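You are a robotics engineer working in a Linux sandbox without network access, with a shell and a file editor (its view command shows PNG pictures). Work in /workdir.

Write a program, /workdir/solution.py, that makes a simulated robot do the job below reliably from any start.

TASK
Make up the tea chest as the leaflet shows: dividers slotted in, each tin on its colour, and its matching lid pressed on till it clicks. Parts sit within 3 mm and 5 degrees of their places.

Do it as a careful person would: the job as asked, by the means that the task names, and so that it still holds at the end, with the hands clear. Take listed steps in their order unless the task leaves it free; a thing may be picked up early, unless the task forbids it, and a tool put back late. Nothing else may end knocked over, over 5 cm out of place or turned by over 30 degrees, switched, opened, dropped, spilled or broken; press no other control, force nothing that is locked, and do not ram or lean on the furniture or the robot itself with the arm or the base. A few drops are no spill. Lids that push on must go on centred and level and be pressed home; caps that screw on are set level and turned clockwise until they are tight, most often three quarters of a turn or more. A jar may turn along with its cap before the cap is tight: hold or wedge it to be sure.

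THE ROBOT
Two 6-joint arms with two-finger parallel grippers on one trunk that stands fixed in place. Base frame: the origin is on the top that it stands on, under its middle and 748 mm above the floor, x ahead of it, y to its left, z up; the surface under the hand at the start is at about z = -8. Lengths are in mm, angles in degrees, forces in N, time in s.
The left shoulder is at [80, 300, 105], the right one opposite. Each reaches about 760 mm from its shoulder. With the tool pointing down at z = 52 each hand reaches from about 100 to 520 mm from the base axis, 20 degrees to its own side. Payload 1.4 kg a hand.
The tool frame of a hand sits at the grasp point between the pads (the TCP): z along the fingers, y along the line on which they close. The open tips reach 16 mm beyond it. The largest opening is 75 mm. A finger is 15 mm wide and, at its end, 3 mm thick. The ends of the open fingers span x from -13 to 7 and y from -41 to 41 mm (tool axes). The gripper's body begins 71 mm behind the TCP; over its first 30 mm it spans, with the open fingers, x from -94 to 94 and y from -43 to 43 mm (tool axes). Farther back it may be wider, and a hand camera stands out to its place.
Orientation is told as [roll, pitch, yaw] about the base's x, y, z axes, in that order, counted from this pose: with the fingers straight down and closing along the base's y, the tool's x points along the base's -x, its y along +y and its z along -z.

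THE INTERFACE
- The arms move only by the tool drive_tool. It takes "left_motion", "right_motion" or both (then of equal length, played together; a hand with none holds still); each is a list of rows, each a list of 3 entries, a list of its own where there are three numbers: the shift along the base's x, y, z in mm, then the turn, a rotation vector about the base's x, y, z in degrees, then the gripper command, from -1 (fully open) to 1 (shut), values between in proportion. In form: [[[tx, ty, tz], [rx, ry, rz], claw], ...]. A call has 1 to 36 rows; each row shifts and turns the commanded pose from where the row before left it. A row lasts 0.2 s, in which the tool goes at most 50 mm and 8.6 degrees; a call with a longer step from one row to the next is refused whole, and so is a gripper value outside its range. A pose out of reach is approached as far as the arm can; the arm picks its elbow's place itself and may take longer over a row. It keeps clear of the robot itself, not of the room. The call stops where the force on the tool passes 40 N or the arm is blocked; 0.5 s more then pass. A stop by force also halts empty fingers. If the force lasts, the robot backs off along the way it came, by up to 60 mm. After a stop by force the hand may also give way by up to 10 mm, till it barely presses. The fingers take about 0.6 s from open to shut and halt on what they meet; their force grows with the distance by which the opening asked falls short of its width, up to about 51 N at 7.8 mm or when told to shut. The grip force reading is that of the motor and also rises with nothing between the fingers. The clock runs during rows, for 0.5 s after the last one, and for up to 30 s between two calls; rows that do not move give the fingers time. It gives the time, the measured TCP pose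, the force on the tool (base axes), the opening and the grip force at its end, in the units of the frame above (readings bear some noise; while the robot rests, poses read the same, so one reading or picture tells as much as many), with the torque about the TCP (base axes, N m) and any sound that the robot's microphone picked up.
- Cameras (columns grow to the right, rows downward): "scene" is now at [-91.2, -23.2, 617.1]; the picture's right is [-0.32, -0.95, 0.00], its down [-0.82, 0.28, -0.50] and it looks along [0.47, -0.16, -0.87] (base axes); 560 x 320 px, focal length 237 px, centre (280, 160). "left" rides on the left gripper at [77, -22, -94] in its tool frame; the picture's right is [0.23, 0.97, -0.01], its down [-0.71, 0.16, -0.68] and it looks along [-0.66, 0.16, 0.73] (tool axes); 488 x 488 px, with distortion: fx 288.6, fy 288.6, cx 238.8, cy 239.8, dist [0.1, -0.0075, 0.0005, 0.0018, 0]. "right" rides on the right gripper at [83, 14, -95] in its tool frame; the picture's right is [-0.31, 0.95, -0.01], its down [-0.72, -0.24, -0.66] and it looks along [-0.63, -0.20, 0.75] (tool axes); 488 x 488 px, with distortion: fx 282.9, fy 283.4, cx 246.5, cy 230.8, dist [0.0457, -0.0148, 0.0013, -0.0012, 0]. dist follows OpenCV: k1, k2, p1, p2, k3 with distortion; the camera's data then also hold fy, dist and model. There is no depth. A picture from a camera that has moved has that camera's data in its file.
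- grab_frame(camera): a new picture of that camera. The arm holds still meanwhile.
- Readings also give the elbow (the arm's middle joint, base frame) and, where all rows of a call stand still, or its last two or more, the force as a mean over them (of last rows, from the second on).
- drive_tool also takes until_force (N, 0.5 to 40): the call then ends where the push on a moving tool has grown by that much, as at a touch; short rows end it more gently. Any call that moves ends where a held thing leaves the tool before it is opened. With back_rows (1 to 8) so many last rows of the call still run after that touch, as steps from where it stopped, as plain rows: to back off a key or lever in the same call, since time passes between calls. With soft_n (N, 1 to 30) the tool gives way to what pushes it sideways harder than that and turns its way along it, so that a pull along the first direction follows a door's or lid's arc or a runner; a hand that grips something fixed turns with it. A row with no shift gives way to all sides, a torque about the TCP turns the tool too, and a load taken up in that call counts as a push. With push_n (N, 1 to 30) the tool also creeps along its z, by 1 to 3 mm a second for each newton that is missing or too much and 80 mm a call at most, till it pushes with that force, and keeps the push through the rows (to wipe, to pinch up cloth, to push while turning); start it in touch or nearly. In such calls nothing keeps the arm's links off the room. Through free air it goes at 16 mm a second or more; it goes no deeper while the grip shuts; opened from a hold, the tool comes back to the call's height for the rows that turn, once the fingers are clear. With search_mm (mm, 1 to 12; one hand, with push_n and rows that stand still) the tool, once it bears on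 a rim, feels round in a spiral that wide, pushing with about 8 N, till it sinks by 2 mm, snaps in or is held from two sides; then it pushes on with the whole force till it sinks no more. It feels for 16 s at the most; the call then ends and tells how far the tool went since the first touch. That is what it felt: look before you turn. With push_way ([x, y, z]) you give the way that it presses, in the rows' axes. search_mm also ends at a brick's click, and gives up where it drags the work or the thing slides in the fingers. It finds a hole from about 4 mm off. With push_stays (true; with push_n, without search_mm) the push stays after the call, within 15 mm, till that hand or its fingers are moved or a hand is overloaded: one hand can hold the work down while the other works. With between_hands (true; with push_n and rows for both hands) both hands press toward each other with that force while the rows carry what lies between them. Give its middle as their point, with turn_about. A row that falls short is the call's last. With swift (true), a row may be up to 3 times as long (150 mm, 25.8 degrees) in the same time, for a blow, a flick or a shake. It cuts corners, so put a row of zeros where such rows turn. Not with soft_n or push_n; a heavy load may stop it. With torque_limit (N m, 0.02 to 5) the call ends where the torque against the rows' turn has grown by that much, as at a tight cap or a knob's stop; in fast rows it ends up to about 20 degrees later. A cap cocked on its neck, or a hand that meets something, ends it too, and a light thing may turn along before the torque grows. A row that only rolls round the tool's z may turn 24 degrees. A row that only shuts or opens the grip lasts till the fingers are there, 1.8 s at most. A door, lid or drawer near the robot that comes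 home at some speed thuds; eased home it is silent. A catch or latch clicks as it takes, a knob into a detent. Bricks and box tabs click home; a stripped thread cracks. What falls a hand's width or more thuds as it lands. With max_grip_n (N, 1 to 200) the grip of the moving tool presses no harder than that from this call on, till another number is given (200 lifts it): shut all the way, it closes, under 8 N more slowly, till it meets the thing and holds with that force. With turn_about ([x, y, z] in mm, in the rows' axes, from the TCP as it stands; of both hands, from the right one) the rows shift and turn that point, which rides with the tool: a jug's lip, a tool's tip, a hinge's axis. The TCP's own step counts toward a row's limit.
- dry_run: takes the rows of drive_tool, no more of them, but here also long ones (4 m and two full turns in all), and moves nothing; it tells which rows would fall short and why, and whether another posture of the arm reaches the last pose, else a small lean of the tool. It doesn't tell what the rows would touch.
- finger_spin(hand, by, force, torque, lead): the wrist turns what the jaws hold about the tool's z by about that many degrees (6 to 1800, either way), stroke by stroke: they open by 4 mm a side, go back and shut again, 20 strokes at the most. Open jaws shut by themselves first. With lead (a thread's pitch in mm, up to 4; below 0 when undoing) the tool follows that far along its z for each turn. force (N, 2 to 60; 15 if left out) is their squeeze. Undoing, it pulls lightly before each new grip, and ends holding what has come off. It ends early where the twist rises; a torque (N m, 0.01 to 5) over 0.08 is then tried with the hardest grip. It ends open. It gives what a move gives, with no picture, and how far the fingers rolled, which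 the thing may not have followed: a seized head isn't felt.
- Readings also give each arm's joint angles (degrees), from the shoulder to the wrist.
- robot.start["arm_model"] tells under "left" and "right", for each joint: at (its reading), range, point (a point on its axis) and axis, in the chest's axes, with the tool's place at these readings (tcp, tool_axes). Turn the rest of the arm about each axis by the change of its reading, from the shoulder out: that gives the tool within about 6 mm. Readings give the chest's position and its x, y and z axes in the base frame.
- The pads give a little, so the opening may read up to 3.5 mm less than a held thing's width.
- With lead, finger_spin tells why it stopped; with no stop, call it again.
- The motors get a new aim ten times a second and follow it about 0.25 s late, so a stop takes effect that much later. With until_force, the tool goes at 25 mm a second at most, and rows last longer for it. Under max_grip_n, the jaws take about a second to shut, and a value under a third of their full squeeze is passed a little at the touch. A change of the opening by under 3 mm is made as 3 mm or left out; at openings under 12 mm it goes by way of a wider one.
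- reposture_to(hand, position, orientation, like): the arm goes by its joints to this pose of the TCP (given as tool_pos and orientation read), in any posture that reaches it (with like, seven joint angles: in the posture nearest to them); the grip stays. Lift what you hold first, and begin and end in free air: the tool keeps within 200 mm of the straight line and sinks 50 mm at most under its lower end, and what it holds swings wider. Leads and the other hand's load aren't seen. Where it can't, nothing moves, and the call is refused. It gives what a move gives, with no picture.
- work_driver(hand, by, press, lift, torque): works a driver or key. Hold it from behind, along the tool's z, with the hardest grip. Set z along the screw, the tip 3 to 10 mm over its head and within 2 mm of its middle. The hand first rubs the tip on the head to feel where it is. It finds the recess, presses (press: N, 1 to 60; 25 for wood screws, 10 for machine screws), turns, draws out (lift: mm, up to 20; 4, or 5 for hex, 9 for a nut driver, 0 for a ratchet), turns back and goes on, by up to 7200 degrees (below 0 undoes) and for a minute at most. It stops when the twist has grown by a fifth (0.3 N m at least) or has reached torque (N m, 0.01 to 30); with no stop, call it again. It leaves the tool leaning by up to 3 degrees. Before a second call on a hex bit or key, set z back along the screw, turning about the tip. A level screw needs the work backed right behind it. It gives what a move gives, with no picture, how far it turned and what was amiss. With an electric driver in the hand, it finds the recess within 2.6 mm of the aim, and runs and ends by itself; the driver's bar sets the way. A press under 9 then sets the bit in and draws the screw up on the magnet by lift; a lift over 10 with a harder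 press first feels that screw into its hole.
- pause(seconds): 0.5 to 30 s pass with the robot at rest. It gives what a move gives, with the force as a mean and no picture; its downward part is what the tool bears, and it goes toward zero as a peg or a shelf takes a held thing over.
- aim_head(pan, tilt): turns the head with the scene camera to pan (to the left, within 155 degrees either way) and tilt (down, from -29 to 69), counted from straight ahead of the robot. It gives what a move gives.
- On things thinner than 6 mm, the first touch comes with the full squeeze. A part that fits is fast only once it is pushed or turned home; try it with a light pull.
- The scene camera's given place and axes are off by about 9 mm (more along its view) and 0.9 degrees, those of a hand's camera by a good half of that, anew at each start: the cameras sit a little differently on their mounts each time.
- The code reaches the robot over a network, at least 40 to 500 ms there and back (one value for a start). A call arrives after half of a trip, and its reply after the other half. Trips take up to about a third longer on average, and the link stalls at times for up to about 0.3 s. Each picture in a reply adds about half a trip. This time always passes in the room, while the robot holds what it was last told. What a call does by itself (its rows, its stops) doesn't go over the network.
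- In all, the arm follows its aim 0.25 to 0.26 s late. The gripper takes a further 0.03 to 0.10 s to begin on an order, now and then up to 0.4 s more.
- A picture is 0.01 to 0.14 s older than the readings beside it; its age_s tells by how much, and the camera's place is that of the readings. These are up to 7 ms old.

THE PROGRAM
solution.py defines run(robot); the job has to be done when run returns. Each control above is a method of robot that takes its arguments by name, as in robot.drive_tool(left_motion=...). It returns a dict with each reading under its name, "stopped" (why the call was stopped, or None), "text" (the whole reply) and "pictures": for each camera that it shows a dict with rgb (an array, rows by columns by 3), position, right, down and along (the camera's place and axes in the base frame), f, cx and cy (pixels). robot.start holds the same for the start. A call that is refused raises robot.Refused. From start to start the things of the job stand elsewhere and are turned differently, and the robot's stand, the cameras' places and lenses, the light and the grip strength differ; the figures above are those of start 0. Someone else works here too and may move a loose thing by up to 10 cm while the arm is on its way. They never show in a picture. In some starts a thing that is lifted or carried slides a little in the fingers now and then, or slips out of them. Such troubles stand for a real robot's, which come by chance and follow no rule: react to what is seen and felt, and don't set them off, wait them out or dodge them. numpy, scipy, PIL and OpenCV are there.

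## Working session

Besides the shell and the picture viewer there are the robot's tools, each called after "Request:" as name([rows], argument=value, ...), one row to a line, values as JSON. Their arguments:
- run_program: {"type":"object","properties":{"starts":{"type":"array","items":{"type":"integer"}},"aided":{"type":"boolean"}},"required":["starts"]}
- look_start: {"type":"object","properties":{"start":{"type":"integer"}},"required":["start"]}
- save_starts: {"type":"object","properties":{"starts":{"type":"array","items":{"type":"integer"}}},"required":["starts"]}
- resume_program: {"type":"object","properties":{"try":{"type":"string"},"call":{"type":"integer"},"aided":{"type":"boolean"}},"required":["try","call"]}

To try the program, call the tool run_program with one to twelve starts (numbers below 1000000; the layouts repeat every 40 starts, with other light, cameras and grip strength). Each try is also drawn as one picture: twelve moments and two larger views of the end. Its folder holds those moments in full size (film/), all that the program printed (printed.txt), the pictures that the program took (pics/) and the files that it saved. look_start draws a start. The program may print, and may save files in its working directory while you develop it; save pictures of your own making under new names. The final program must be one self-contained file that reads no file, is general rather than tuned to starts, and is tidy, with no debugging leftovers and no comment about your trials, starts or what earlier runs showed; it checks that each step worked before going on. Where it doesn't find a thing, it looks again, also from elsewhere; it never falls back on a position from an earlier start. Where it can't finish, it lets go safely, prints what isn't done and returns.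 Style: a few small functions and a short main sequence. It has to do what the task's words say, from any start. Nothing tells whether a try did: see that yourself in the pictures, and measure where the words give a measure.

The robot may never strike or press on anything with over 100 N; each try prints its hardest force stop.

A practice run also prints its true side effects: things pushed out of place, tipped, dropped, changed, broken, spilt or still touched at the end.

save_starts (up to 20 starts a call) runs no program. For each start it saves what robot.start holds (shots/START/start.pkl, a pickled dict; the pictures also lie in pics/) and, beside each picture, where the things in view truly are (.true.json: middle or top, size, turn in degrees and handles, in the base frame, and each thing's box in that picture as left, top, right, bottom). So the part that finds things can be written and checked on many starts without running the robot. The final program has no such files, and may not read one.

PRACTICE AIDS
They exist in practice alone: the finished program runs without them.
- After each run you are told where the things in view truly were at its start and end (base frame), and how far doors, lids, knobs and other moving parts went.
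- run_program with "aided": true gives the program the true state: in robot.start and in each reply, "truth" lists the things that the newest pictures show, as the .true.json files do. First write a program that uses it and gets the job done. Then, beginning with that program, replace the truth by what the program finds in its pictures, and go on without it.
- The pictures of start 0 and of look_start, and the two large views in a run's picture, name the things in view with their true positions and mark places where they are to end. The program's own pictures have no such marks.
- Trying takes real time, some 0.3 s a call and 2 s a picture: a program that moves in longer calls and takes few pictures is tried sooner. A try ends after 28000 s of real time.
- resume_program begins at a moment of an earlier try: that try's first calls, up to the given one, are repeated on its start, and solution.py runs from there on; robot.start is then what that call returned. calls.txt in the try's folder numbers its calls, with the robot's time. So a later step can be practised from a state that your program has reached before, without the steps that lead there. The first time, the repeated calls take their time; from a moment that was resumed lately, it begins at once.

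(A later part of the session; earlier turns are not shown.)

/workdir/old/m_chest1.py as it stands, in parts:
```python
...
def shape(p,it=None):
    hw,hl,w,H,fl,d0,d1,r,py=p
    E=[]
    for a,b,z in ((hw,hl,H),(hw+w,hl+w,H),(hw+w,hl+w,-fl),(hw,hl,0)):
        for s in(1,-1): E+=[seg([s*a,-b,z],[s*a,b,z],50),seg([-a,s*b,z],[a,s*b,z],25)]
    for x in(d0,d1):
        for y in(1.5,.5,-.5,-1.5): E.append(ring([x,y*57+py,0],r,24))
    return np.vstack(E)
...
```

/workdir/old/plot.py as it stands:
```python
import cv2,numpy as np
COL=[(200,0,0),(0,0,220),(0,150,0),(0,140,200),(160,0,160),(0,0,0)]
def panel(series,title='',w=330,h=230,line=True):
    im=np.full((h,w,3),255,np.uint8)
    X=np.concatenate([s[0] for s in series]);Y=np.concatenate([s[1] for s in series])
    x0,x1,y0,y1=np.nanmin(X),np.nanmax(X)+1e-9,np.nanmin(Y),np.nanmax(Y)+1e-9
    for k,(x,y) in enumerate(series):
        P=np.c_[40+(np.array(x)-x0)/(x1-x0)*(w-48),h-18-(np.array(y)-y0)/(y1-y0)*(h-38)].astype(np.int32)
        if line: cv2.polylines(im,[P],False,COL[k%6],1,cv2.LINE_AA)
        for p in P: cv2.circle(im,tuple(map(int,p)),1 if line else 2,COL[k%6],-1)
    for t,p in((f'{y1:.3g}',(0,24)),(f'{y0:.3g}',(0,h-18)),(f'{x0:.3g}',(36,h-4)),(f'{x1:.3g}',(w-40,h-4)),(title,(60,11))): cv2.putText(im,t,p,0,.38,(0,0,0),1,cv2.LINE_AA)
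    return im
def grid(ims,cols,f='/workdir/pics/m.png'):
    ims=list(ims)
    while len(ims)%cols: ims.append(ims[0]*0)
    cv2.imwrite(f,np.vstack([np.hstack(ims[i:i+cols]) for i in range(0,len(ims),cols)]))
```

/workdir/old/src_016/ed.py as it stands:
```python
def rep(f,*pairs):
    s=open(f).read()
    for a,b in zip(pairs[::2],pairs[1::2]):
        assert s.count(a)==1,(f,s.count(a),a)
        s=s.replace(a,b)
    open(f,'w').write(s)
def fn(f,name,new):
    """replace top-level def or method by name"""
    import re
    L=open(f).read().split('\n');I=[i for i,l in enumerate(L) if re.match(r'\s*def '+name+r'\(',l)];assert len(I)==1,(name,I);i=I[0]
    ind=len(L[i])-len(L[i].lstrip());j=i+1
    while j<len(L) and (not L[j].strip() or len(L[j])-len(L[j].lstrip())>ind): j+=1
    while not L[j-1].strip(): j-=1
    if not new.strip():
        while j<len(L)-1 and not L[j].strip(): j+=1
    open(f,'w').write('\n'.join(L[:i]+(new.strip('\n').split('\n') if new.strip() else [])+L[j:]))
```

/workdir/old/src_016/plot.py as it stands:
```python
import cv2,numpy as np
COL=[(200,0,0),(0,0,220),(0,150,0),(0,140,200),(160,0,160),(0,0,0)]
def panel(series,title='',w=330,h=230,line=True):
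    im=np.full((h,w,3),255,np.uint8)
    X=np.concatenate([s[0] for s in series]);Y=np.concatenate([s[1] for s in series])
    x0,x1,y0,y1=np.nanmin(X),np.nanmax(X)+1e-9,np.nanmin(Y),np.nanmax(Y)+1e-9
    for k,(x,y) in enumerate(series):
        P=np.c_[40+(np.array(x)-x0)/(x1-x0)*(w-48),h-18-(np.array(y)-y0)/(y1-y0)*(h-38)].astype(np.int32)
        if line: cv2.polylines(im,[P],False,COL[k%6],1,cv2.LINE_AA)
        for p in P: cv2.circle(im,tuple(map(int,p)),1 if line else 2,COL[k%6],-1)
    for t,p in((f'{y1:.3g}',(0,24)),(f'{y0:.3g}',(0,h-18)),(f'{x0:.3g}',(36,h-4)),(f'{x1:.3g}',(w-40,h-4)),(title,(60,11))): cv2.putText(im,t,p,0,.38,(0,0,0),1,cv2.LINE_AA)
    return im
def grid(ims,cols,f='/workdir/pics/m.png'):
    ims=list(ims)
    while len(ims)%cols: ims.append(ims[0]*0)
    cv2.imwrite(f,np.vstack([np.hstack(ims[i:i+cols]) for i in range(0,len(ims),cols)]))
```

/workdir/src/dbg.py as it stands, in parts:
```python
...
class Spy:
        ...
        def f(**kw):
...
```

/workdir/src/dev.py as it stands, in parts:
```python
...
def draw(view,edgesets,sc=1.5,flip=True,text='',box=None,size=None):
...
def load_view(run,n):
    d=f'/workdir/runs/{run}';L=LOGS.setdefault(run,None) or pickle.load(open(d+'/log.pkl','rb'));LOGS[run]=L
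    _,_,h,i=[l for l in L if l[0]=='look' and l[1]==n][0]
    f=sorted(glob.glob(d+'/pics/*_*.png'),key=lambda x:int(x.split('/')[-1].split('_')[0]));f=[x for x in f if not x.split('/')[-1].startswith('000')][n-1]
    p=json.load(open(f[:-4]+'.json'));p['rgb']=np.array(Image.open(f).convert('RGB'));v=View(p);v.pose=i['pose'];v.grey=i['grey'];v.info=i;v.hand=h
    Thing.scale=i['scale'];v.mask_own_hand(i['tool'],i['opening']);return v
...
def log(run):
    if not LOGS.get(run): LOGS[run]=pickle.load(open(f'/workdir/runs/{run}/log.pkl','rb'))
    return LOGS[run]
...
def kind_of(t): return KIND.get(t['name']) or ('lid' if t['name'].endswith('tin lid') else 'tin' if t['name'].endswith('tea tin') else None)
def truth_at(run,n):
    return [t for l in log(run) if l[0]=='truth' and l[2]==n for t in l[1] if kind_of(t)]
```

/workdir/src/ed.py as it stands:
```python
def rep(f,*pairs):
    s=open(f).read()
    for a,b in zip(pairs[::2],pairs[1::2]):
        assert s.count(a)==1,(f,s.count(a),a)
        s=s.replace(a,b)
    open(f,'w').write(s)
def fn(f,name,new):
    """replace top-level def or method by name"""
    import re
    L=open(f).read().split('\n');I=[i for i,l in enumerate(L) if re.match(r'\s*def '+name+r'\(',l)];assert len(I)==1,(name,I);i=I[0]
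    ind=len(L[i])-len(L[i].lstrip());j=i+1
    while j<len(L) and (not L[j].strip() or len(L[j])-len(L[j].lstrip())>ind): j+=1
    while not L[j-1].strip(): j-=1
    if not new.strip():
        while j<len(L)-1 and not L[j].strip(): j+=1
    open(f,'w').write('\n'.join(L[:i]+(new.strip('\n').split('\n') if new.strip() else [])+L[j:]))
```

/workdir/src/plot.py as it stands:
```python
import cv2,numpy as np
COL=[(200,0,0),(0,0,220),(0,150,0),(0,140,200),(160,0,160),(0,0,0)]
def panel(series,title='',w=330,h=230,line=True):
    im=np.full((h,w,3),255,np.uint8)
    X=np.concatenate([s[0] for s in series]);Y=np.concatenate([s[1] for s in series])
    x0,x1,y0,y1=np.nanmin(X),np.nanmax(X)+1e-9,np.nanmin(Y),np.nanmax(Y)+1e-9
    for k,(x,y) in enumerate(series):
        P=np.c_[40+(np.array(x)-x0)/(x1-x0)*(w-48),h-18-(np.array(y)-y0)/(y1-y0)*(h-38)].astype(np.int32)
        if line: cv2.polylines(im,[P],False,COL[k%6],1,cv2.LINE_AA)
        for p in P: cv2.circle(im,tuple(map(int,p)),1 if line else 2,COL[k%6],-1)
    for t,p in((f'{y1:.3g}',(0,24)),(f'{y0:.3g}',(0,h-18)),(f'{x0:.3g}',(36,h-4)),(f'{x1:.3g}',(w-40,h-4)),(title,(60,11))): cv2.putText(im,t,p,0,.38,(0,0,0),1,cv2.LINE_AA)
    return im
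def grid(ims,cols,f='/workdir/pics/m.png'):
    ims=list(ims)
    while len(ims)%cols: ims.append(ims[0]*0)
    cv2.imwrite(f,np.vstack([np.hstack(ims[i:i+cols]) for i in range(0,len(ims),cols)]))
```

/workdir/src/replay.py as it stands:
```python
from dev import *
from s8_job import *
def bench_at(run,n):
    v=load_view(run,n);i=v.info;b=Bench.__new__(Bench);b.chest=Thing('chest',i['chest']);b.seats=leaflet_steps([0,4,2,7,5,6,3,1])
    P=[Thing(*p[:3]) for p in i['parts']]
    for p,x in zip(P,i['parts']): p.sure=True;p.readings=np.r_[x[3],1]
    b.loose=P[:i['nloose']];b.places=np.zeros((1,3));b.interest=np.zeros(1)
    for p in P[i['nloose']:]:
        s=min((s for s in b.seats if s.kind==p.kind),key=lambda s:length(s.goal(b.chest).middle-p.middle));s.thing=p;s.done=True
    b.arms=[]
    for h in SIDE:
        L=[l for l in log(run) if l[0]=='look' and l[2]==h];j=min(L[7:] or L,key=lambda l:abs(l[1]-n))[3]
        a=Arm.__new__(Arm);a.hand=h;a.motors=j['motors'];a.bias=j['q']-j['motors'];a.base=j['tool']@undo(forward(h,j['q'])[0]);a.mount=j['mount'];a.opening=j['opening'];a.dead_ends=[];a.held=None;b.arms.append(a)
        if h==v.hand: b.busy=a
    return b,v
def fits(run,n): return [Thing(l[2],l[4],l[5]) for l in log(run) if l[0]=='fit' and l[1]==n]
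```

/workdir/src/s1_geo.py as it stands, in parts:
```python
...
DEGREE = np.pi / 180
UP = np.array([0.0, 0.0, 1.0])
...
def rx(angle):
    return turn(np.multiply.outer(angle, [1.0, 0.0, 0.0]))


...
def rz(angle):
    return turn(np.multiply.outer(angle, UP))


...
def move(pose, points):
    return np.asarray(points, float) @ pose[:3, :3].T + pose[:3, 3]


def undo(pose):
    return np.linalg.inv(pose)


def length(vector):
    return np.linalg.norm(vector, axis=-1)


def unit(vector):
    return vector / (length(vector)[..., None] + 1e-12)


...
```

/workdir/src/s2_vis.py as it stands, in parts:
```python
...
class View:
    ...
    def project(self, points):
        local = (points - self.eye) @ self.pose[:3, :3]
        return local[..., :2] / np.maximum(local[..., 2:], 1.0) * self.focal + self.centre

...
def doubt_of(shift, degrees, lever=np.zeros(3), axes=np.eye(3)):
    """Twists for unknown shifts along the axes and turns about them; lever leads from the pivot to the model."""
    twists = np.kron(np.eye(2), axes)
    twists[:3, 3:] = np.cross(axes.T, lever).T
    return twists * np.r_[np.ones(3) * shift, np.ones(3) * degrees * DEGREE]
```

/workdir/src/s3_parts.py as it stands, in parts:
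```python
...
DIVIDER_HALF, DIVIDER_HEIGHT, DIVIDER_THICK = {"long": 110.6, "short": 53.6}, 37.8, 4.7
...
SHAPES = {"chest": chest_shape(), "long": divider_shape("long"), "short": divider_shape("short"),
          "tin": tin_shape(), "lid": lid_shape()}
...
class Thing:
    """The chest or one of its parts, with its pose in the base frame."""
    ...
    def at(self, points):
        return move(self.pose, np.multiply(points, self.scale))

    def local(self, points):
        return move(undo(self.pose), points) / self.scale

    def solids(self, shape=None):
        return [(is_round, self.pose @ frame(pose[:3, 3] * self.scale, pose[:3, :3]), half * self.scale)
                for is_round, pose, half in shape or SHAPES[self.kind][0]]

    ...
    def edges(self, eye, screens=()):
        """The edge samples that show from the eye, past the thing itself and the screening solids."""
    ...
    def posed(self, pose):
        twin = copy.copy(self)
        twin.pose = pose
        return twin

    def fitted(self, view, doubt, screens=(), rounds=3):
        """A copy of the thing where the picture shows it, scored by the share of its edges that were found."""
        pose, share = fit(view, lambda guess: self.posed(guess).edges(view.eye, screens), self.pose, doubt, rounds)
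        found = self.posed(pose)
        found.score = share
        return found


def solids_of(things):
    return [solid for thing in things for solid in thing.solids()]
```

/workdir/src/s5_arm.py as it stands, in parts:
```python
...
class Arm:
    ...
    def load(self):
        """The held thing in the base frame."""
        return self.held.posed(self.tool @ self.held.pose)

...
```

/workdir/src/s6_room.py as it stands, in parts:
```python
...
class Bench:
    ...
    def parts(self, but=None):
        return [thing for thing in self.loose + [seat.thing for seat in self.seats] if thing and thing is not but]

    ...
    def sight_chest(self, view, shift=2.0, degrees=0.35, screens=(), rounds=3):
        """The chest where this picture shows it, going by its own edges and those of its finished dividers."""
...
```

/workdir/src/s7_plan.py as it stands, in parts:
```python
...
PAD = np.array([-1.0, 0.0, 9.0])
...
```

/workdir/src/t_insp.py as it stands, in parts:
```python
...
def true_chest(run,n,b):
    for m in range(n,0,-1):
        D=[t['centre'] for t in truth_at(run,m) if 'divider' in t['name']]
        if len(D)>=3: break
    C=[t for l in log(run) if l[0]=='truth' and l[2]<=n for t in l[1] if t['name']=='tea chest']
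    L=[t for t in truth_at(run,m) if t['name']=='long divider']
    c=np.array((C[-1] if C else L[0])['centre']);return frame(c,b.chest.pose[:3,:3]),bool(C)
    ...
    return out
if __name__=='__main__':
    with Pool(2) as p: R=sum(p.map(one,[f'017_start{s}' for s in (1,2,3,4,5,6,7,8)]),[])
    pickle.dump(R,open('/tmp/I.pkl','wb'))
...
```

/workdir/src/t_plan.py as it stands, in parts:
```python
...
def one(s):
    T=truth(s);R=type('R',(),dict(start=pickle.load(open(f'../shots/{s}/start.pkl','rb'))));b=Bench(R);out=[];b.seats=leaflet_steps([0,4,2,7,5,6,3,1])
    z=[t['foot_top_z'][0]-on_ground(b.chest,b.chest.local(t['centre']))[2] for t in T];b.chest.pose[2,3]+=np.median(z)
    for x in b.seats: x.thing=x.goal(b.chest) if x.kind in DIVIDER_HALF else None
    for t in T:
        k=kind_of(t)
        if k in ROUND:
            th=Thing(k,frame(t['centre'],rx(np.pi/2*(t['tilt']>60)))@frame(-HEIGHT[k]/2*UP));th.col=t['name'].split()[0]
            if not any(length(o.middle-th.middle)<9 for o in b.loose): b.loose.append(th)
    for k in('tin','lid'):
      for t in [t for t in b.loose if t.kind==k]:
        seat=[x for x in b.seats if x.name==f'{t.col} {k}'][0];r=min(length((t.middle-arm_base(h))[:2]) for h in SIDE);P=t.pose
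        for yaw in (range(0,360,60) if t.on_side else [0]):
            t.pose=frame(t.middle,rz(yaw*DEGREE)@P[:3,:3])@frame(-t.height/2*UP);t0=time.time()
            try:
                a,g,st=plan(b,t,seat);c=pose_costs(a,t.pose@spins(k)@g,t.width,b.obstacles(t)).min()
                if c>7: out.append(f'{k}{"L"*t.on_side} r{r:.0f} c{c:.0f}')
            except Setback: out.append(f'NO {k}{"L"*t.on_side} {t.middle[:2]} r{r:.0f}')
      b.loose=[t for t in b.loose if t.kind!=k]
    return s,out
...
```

```bash
cd /workdir/src; export OMP_NUM_THREADS=1; python3 - <<'E'
from ed import *
rep('t_plan.py',"rx(np.pi/2*(t['tilt']>60))","rz(t['yaw']*DEGREE)@rx(np.pi/2*(t['tilt']>60))","(range(0,360,60) if t.on_side else [0])","[0]","if c>7: out.append(f'{k}{\"L\"*t.on_side} r{r:.0f} c{c:.0f}')","if c>3.5 or st and st.on_side: out.append(f'{k}{\"L\"*t.on_side} r{r:.0f} c{c:.0f} {\"via side\"*bool(st and st.on_side)} {time.time()-t0:.0f}s')")
E
time timeout 560 python3 t_plan.py
```

```text
2; tinL r462 c1 via side 1s
4; tinL r191 c4  1s
5; tinL r113 c4 via side 1s
7; tinL r513 c1 via side 1s
9; tinL r275 c0 via side 1s; tinL r193 c1 via side 1s; tinL r183 c1 via side 1s
12; tinL r455 c1 via side 1s
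15; tinL r158 c0 via side 1s
17; tinL r177 c4  1s
18; tinL r342 c0 via side 1s; tinL r87 c5  1s
19; tin r685 c7  1s; tin r628 c5  0s
21; tinL r243 c4  1s; NO lid [ 714. -493.] r682
23; tinL r506 c2 via side 1s; tinL r160 c0 via side 1s
24; tinL r458 c1 via side 1s
25; tinL r556 c4  1s
30; tinL r600 c3 via side 1s; tinL r247 c0 via side 1s; tinL r619 c6  0s
34; tinL r178 c0 via side 1s
real	1m11.962s
user	2m15.582s
sys	0m6.355s
```

```bash
cd /workdir/src; export OMP_NUM_THREADS=1; cat > t_div.py <<'E'
from t_insp import *
def one(run):
    out=[];L=[l for l in log(run) if l[0]=='look' and l[1]<90]
    for l,nx in zip(L,L[1:]):
        i=l[3];n=l[1];F=fits(run,n)
        if F and F[0].kind in DIVIDER_HALF and 2<i['opening']<8 and nx[3]['opening']>20:
            Thing.scale=i['scale'];held=F[-1] if F[-1].score>F[0].score+.07 else F[0]
            b,v=bench_at(run,n);c=b.sight_chest(v,screens=held.solids())
            if c.score<.5: continue
            W=b.chest.pose@undo(c.pose);v.pose=W@v.pose;held.pose=W@held.pose
            m=n
            while [x for x in L if x[1]==m-1][0][3]['opening']<8: m-=1
            first=W@i['tool']@undo([x for x in L if x[1]==m][0][3]['tool'])@[x for x in log(run) if x[0]=='fit' and x[1]==m][0][3]
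            C=[t for x in log(run) if x[0]=='truth' and x[2]<=n for t in x[1] if t['name']=='tea chest']
            T=[t for t in truth_at(run,n) if kind_of(t)==held.kind and length(held.middle-t['centre'])<25]
            if not T or not C: continue
            v.rgb=np.float16(v.rgb)
            out.append(dict(run=run,n=n,view=v,bench=b,scale=Thing.scale,held=held,first=first,tool=W@i['tool'],cs=c.score,true=np.subtract(T[0]['centre'],C[-1]['centre'])+b.chest.at([0,0,12.9]),tilt=T[0]['tilt']))
    return out
if __name__=='__main__':
    with Pool(2) as p: R=sum(p.map(one,[f'017_start{s}' for s in range(10)]),[])
    pickle.dump(R,open('/tmp/D.pkl','wb'));print(len(R))
E
python3 t_div.py; cat > t.py <<'E'
from replay import *
R=pickle.load(open('/tmp/D.pkl','rb'));O=[];S=dict(SHAPES);ims=[]
for r in R:
    Thing.scale=r['scale'];b=r['bench'];v=r['view'];h=r['held'];f=h.pose[:3,0]*np.sign(h.pose[:3,0]@(h.middle-v.eye));A=np.array([f,np.cross(UP,f),UP])
    t0=h.posed(r['first']);row=[np.r_[A@(t.middle-r['true']),f@t.pose[:3,2]/DEGREE,t.score] for t in(t0,h)]
    for rep,sh,dg in((1,1.2,2.5),(4,1.2,2.5),(4,.5,1),(10,1.2,2.5)):
        e=S[h.kind][1];SHAPES[h.kind]=S[h.kind][0],np.vstack([e]+[e[np.abs(e[:,4])>.9]]*(rep-1))
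        t=t0.fitted(v,doubt_of(np.array([sh,.5,sh]),np.array([.5,dg,.5]),h.pose[:3,3]-move(r['tool'],PAD),r['tool'][:3,:3]),solids_of([b.chest]+b.parts()))
        row.append(np.r_[A@(t.middle-r['true']),f@t.pose[:3,2]/DEGREE,t.score])
    O.append(row);r['t']=t
O=np.array(O);K=np.array([r['held'].kind for r in R])
for k in('long','short'):
    for m in range(O.shape[1]): print(k,m,O[K==k,m].mean(0),O[K==k,m].std(0))
for i in list(np.argsort(-np.abs(O[:,-1,0]))[:3])+[0,1,2]:
    r=R[i];Thing.scale=r['scale'];v=r['view'];v.rgb=np.float32(v.rgb);ims.append(draw(v,[r['t'].edges(v.eye)[::2]],box=((243,243),244),size=520,text=f"{r['run'][-1]} {r['n']} {O[i,-1]}"))
grid(ims,3)
E
python3 t.py
```

```text
43
long 0 [-0.46 -0.01  1.46  0.06  0.8 ] [0.75 0.43 3.54 1.2  0.04]
long 1 [ 0.19 -0.03  0.06  0.    0.8 ] [0.52 0.51 1.32 0.   0.04]
long 2 [ 0.05 -0.08  0.93 -0.41  0.78] [0.62 0.46 2.17 0.91 0.04]
long 3 [-0.03 -0.12  1.49 -0.52  0.72] [0.7  0.54 3.14 1.24 0.07]
long 4 [-0.16 -0.17  1.51 -0.26  0.71] [0.69 0.58 3.49 1.17 0.07]
long 5 [-0.17 -0.16  2.35 -1.02  0.67] [0.93 0.54 3.28 1.65 0.1 ]
short 0 [0.35 0.01 0.04 1.56 0.82] [2.14 0.44 1.25 1.12 0.06]
short 1 [0.81 0.01 0.65 0.   0.82] [0.83 0.59 1.14 0.   0.06]
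short 2 [0.55 0.   0.23 0.6  0.8 ] [1.67 0.52 1.1  0.87 0.07]
short 3 [ 0.59 -0.01  0.29  0.51  0.81] [1.72 0.53 1.16 0.89 0.09]
short 4 [ 0.64 -0.02  0.1   0.88  0.79] [2.09 0.54 1.2  1.08 0.09]
short 5 [ 0.8  -0.02  0.4   0.43  0.83] [1.38 0.54 1.11 0.56 0.09]
```

View /workdir/pics/m.png

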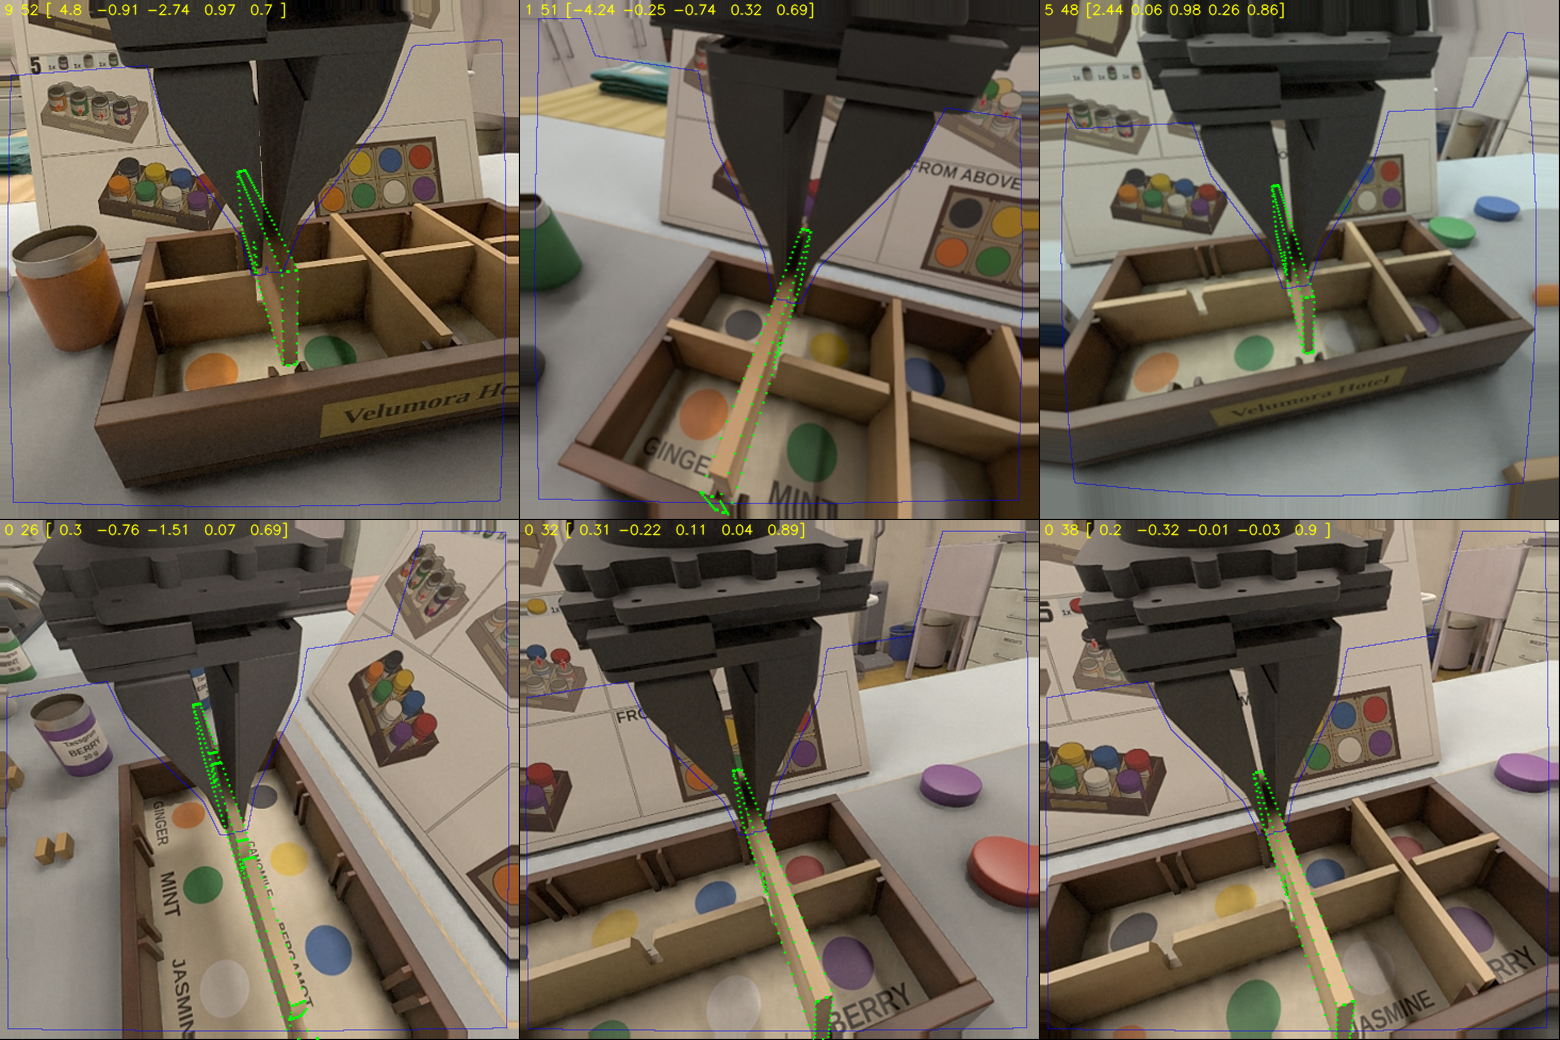

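```bash
cd /workdir/src; export OMP_NUM_THREADS=1; sed -i '/^for i in list/,$d; /^for k in(.long/,$d' t.py; cat >> t.py <<'E'
for r,o in zip(R,O):
    Thing.scale=r['scale'];h=r['held'];x=h.local(move(r['tool'],PAD))[0]*np.sign(h.pose[:3,0]@(h.middle-r['view'].eye))
    print(r['run'][-1],r['n'],h.kind[0],round(x),'T',r['tilt'],*[f'|{o[m,0]:.1f} {o[m,2]:.1f} {o[m,3]:.1f}' for m in(0,1,3)])
E
python3 t.py | sort -k3,3 -k4,4n | paste - -
```

```text
2 30 l -30 T 0 |-1.5 1.2 0.8 |-0.1 0.8 -0.0 |-0.2 0.6 0.2	3 56 l -29 T 2 |-0.1 0.1 1.5 |0.7 2.0 0.0 |0.0 2.8 0.1
4 32 l -29 T 1 |-1.0 0.9 0.8 |0.1 0.1 0.0 |-0.0 0.3 0.1	6 48 l -29 T 1 |0.9 11.9 -2.1 |0.6 1.7 0.0 |1.5 9.9 -3.8
9 27 l -29 T 1 |-0.5 0.1 -0.9 |0.2 -0.7 0.0 |-0.2 1.9 -1.8	5 25 l -28 T 0 |-1.0 -0.1 -0.2 |-1.1 -0.0 -0.0 |-1.2 0.1 -0.0
8 48 l -28 T 2 |-0.7 0.7 1.9 |0.1 1.4 0.0 |-0.0 2.4 -0.4	1 28 l -2 T 1 |-1.3 0.7 0.2 |0.3 -1.1 0.0 |-1.0 -0.7 0.4
7 50 l 28 T 2 |0.3 0.3 -0.1 |0.8 -1.7 0.0 |0.5 -1.1 0.0	0 26 l 29 T 1 |0.3 -1.2 -1.3 |0.3 -1.9 -0.0 |0.3 -1.5 0.0
2 55 s -24 T 2 |-0.1 0.9 1.4 |1.8 1.0 -0.0 |1.4 2.0 -0.4	4 56 s -23 T 3 |-0.5 0.9 2.6 |1.3 2.2 0.0 |-1.3 -0.8 4.4
4 62 s -23 T 3 |-0.4 2.4 1.3 |0.7 3.3 0.0 |0.7 3.2 0.1	9 33 s -23 T 2 |-0.2 0.1 1.4 |0.6 1.7 0.0 |0.7 1.6 -0.0
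2 47 s -22 T 2 |1.2 -1.0 1.1 |1.2 1.5 -0.0 |1.8 0.4 0.3	4 49 s -22 T 2 |-0.4 0.7 2.1 |1.0 2.1 0.0 |1.0 2.1 -0.0
5 48 s -22 T 2 |1.1 -0.7 2.0 |2.1 1.7 -0.0 |2.4 1.0 0.3	5 55 s -22 T 2 |1.3 -0.6 1.8 |1.1 1.8 -0.0 |1.6 0.8 0.3
9 39 s -22 T 2 |0.2 -0.3 1.0 |1.0 0.9 0.0 |1.0 1.1 -0.1	9 45 s -22 T 1 |1.4 -0.5 0.7 |1.9 0.8 0.0 |1.9 1.1 -0.2
3 82 s -21 T 1 |0.7 -0.9 1.1 |0.7 1.1 0.0 |0.8 1.0 0.0	4 39 s -21 T 2 |1.5 0.1 2.5 |1.6 1.4 0.0 |1.7 1.2 0.1
6 56 s -21 T 2 |1.0 1.1 1.7 |0.8 2.3 0.0 |1.1 1.7 0.1	3 76 s -19 T 2 |2.6 -2.9 1.9 |0.3 2.7 0.0 |2.1 -0.8 1.2
9 52 s -19 T 1 |7.6 -3.9 -1.5 |3.3 -0.6 -0.0 |4.2 -3.7 0.1	1 51 s 24 T 0 |-7.7 -0.2 0.4 |-0.2 -0.3 0.0 |-7.1 -0.6 -0.6
8 70 s 28 T 2 |-3.3 1.2 4.1 |0.0 -0.9 -0.0 |-1.6 -0.4 1.4	0 32 s 31 T 1 |-0.8 0.9 0.8 |0.4 -0.1 0.0 |0.3 0.1 0.0
3 62 s 31 T 2 |-0.1 1.0 2.4 |1.4 -0.9 0.0 |1.0 -0.4 0.4	6 62 s 31 T 0 |0.1 0.3 0.3 |0.7 -0.6 0.0 |0.3 -0.2 -0.1
0 38 s 32 T 1 |0.1 0.5 0.7 |0.2 -0.2 0.0 |0.2 0.0 -0.0	0 45 s 32 T 1 |0.1 0.3 0.7 |0.3 -0.2 0.0 |0.2 -0.1 0.0
1 44 s 32 T 2 |0.1 -0.1 1.5 |-0.2 0.3 0.0 |0.2 0.1 1.1	2 61 s 32 T 1 |0.2 0.2 1.3 |1.0 -0.7 -0.0 |0.6 -0.2 0.2
3 68 s 32 T 1 |1.4 -0.0 1.1 |2.1 -0.8 -0.0 |1.5 -0.7 0.1	6 68 s 32 T 1 |0.5 0.3 1.0 |1.1 -1.1 -0.0 |0.9 -0.6 0.0
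7 63 s 32 T 2 |-0.3 1.0 2.4 |0.6 -0.1 0.0 |-0.3 -0.0 1.0	5 37 s 33 T 1 |1.6 -1.3 0.8 |0.1 1.2 0.0 |0.8 0.1 1.8
7 57 s 33 T 1 |-0.3 -0.4 1.9 |-0.9 0.2 0.0 |-0.7 -0.0 1.1	7 70 s 33 T 1 |0.5 -0.0 1.9 |0.2 0.4 0.0 |0.5 0.2 0.9
8 55 s 33 T 1 |0.5 2.8 5.2 |0.3 0.1 0.0 |0.5 0.0 0.8	8 63 s 33 T 1 |-0.1 0.8 2.2 |-0.2 1.0 0.0 |-0.0 0.7 1.1
1 34 s 34 T 1 |2.0 -0.9 1.7 |0.4 0.1 0.0 |1.0 -0.3 0.9	
```

```bash
cd /workdir/src; export OMP_NUM_THREADS=1; cat > t2.py <<'E'
from replay import *
C=[]
for s in range(10):
    run=f'017_start{s}'
    for l in log(run):
        if l[0]=='look' and l[1]<70:
            i=l[3];Thing.scale=i['scale'];eye=i['pose'][:3,3]
            for p in i['parts'][:i['nloose']]:
                if p[0]=='short':
                    t=Thing(*p[:3]);w=t.local(eye)-[0,0,19];c=move(undo(i['pose']),t.middle)
                    if c[2]>0 and np.abs(c[:2]/c[2]).max()<.5 and c[1]<0: C.append((abs(unit(w)[1])/length(w),run,l[1],t))
ims=[]
for _,run,n,t in sorted(C,key=lambda c:-c[0])[:8:2]:
    v=load_view(run,n);ims.append(draw(v,[],box=(v.project(t.middle),283*68/length(t.middle-v.eye)),size=400))
R=pickle.load(open('/tmp/D.pkl','rb'))
for r in R:
    if (r['run'][-1],r['n']) in(('4',49),('9',39),('6',56),('7',63)):
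        Thing.scale=r['scale'];v=r['view'];v.rgb=np.float32(v.rgb);t=r['held'].posed(r['first']);e=min((t.at([x,0,19]) for x in(-53,53)),key=lambda p:length(p-v.eye))
        ims.append(draw(v,[t.edges(v.eye)[::2]],box=(v.project(e),55),size=400))
grid(ims,4)
E
python3 t2.py
```

```text
(no output)
```

View /workdir/pics/m.png

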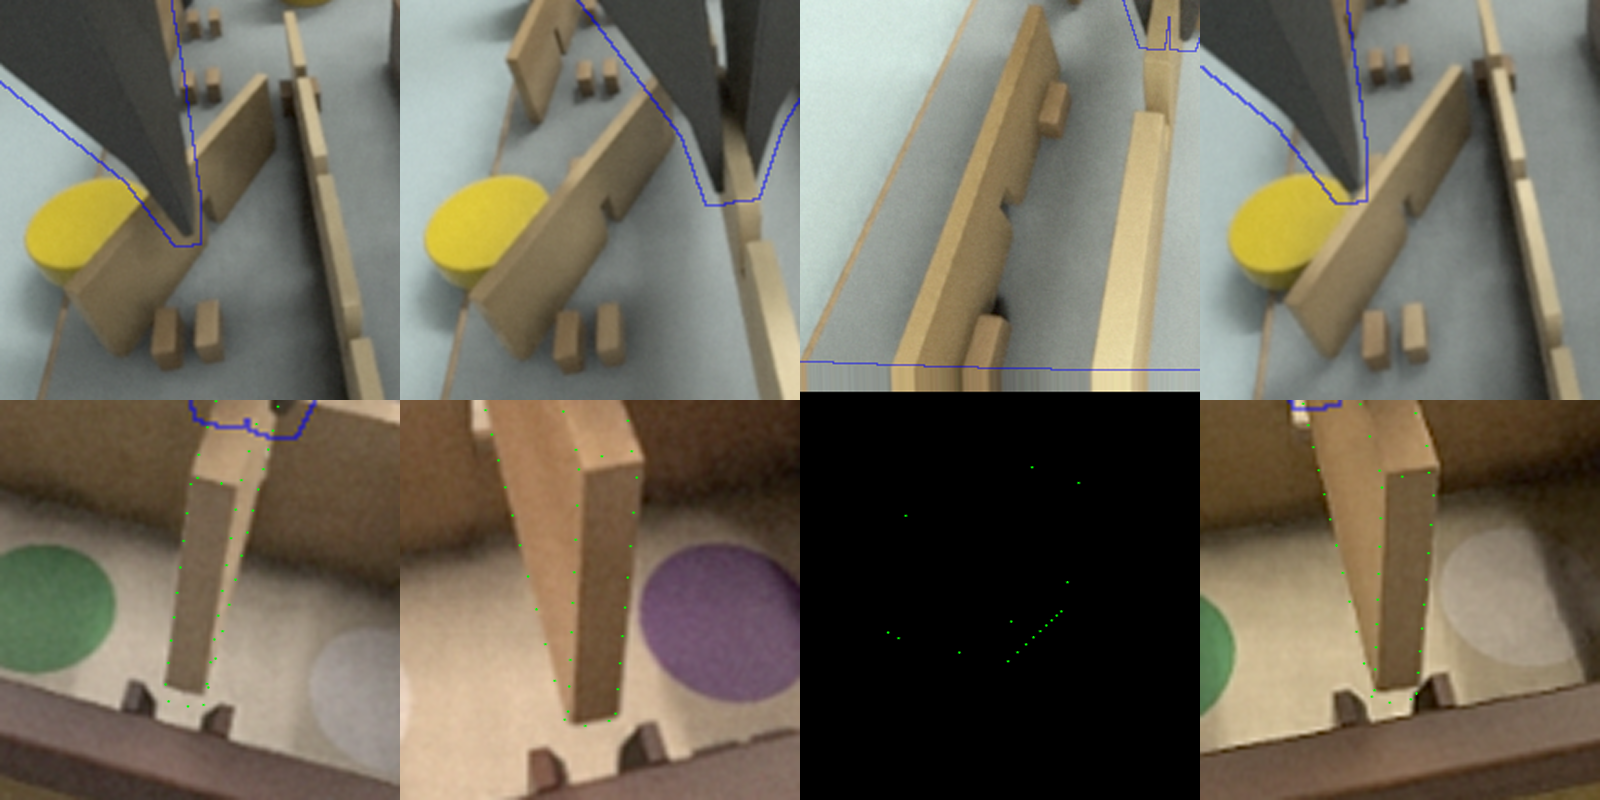

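```bash
cd /workdir/src; export OMP_NUM_THREADS=1; python3 -c "
from dev import *
for s in range(10):
  run=f'017_start{s}';sc=[l for l in log(run) if l[0]=='look'][-1][3]['scale'];D={}
  for l in log(run):
    if l[0]=='truth' and l[2]<150:
      for t in l[1]: D[kind_of(t) or t['name']]=t
  print(round(sc,3),*[f\"{k} {np.array(D[k]['size'])/sc} {D[k]['foot_top_z']}\" for k in('short','long','tea chest') if k in D])
"
```

```text
1.002 short [107.76   4.99  37.91] [8.0, 46.0] long [221.5    4.99  37.91] [8.0, 46.0] tea chest [238.46 124.72  37.91] [2.0, 40.0]
0.988 short [107.24   5.06  37.43] [16.0, 53.0] long [220.55   5.06  37.43] [16.0, 53.0] tea chest [237.75 124.44  37.43] [10.0, 48.0]
0.978 short [107.39   5.11  37.84] [7.0, 44.0] long [220.92   5.11  37.84] [7.0, 44.0] tea chest [237.28 123.75  37.84] [1.0, 38.0]
1.014 short [107.46   4.93  37.46] [15.0, 54.0] long [220.83   4.93  37.46] [15.0, 54.0] tea chest [237.59 124.22  37.46] [10.0, 48.0]
0.998 short [107.25   5.01  38.09] [13.0, 51.0] long [221.51   5.01  38.09] [13.0, 50.0] tea chest [237.54 124.28  38.09] [7.0, 45.0]
1.056 short [106.98   4.73  37.87] [10.0, 50.0] long [220.6    4.73  37.87] [10.0, 50.0] tea chest [236.69 124.03  37.87] [4.0, 44.0]
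1.006 short [107.34   4.97  37.77] [9.0, 47.0] long [221.64   4.97  37.77] [9.0, 47.0] tea chest [238.53 124.24  37.77] [3.0, 42.0]
0.994 short [107.7    5.03  38.25] [12.0, 50.0] long [220.43   5.03  38.25] [12.0, 50.0] tea chest [237.54 123.8   38.25] [6.0, 44.0]
0.994 short [107.61   5.03  38.22] [15.0, 52.0] long [221.25   5.03  38.22] [15.0, 52.0] tea chest [238.35 123.7   38.22] [9.0, 47.0]
1.053 short [107.27   4.75  37.97] [15.0, 54.0] long [221.18   4.75  37.97] [15.0, 55.0] tea chest [237.31 124.35  37.97] [9.0, 48.0]
```

```bash
cd /workdir/src; export OMP_NUM_THREADS=1; cat > t.py <<'E'
from replay import *
R=pickle.load(open('/tmp/D.pkl','rb'));O=[];S=dict(SHAPES)
for r in R:
    Thing.scale=r['scale'];b=r['bench'];v=r['view'];h=r['held'];f=h.pose[:3,0]*np.sign(h.pose[:3,0]@(h.middle-v.eye));A=np.array([f,np.cross(UP,f),UP])
    t0=h.posed(r['first']);row=[];e=S[h.kind][1].copy();c=np.abs(e[:,4])>.9;end=c&(np.abs(e[:,0])>DIVIDER_HALF[h.kind]-1);e[end,2]=np.clip(e[end,2],1.1,37.4)
    SHAPES[h.kind]=S[h.kind][0],np.vstack([e]+[e[c&(end|(e[:,2]>37))]]*4);scr=solids_of([b.chest]+b.parts())
    for sh,dg,n in((.9,.8,2),(6,2.5,6)):
        t=t0.fitted(v,doubt_of(np.array([sh,.5,sh]),np.array([.5,dg,.5]),h.pose[:3,3]-move(r['tool'],PAD),r['tool'][:3,:3]),scr,n)
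        row.append(np.r_[A@(t.middle-r['true']),f@(t.pose[:3,2]-t0.pose[:3,2])/DEGREE,t.score])
    o=np.array(row);x=h.local(move(r['tool'],PAD))[0]*np.sign(h.pose[:3,0]@(h.middle-r['view'].eye));d=A@(t0.middle-r['true'])
    print(r['run'][-1],r['n'],h.kind[0],round(x),f'{d[0]:.1f} {d[2]:.1f}',*[f'|{o[m,0]:.1f} {o[m,2]:.1f} {o[m,3]:.0f} {o[m,4]*100:.0f}' for m in(0,1)])
E
python3 t.py | sort -k3,3 -k4,4n | paste - -
```

```text
2 30 l -30 -1.5 1.2 |-0.4 0.0 -0 76 |-0.4 -0.0 -0 77	3 56 l -29 -0.1 0.1 |0.2 2.5 -1 78 |-0.3 4.4 -2 81
4 32 l -29 -1.0 0.9 |-0.2 -0.2 -0 79 |-0.1 -0.2 -0 80	6 48 l -29 0.9 11.9 |1.0 10.8 -0 53 |1.1 3.0 1 79
9 27 l -29 -0.5 0.1 |-0.2 1.3 -1 74 |-0.3 3.0 -1 74	5 25 l -28 -1.0 -0.1 |-1.2 -0.1 0 76 |-1.2 -0.1 0 76
8 48 l -28 -0.7 0.7 |-0.7 1.3 -1 67 |-0.3 3.8 -3 71	1 28 l -2 -1.3 0.7 |-0.9 0.2 -0 69 |-0.2 -3.0 0 72
7 50 l 28 0.3 0.3 |0.4 -0.8 -0 67 |1.0 1.5 -5 68	0 26 l 29 0.3 -1.2 |0.4 -1.5 1 76 |0.4 -1.7 1 77
2 55 s -24 -0.1 0.9 |0.9 1.3 -1 85 |1.2 0.7 -0 85	4 56 s -23 -0.5 0.9 |0.8 1.3 -1 88 |1.5 -0.0 -1 89
4 62 s -23 -0.4 2.4 |0.1 2.4 0 88 |0.9 0.8 1 88	9 33 s -23 -0.2 0.1 |0.4 0.6 -0 90 |0.2 1.0 -0 90
2 47 s -22 1.2 -1.0 |1.4 -0.4 1 83 |0.9 0.6 0 83	4 49 s -22 -0.4 0.7 |0.5 1.1 -1 89 |0.7 0.8 -1 90
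5 48 s -22 1.1 -0.7 |2.0 -0.0 -0 83 |1.6 0.7 -1 83	5 55 s -22 1.3 -0.6 |1.2 -0.2 -0 82 |-0.0 2.1 -1 83
9 39 s -22 0.2 -0.3 |0.6 0.3 0 89 |0.3 1.1 -0 89	9 45 s -22 1.4 -0.5 |1.5 0.1 0 91 |0.9 1.4 0 91
3 82 s -21 0.7 -0.9 |0.5 -0.2 0 89 |-0.8 2.4 -1 91	4 39 s -21 1.5 0.1 |1.2 -0.1 -1 86 |0.7 0.8 -1 86
6 56 s -21 1.0 1.1 |0.8 0.8 -0 90 |0.9 0.6 -0 90	3 76 s -19 2.6 -2.9 |1.8 -2.1 1 85 |-0.3 2.2 -1 90
9 52 s -19 7.6 -3.9 |5.3 -3.6 1 57 |0.6 1.9 1 76	1 51 s 24 -7.7 -0.2 |-7.5 -0.4 -0 68 |-0.3 -0.0 -0 75
8 70 s 28 -3.3 1.2 |-4.2 -0.2 -0 67 |-0.2 -1.2 -2 73	0 32 s 31 -0.8 0.9 |0.2 0.3 -1 87 |0.4 -0.3 -0 88
3 62 s 31 -0.1 1.0 |0.9 -0.0 -1 87 |1.6 -1.2 -1 88	6 62 s 31 0.1 0.3 |0.3 -0.1 -0 87 |0.5 -0.3 -0 87
0 38 s 32 0.1 0.5 |0.0 0.2 -0 88 |0.0 0.1 -0 88	0 45 s 32 0.1 0.3 |0.2 -0.1 -0 87 |0.2 -0.2 -0 88
1 44 s 32 0.1 -0.1 |0.2 0.1 -0 75 |-0.1 0.5 -1 76	2 61 s 32 0.2 0.2 |0.6 -0.1 -1 83 |0.6 -0.2 -1 84
3 68 s 32 1.4 -0.0 |1.5 -0.6 -0 89 |1.4 -0.6 -1 89	6 68 s 32 0.5 0.3 |0.8 -0.4 -0 89 |1.0 -0.7 -1 89
7 63 s 32 -0.3 1.0 |-0.3 0.1 -1 76 |-1.3 0.1 -2 77	5 37 s 33 1.6 -1.3 |1.0 -0.2 1 61 |-0.5 1.8 -1 77
7 57 s 33 -0.3 -0.4 |-0.6 -0.2 -0 73 |-4.6 0.3 -2 75	7 70 s 33 0.5 -0.0 |0.6 0.1 -0 77 |-0.1 0.7 -2 77
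8 55 s 33 0.5 2.8 |0.5 0.3 -2 82 |0.4 0.1 -4 88	8 63 s 33 -0.1 0.8 |-0.0 0.8 -0 66 |-0.4 1.3 -2 69
1 34 s 34 2.0 -0.9 |1.4 -0.5 -0 71 |-0.4 1.0 -2 76	
```

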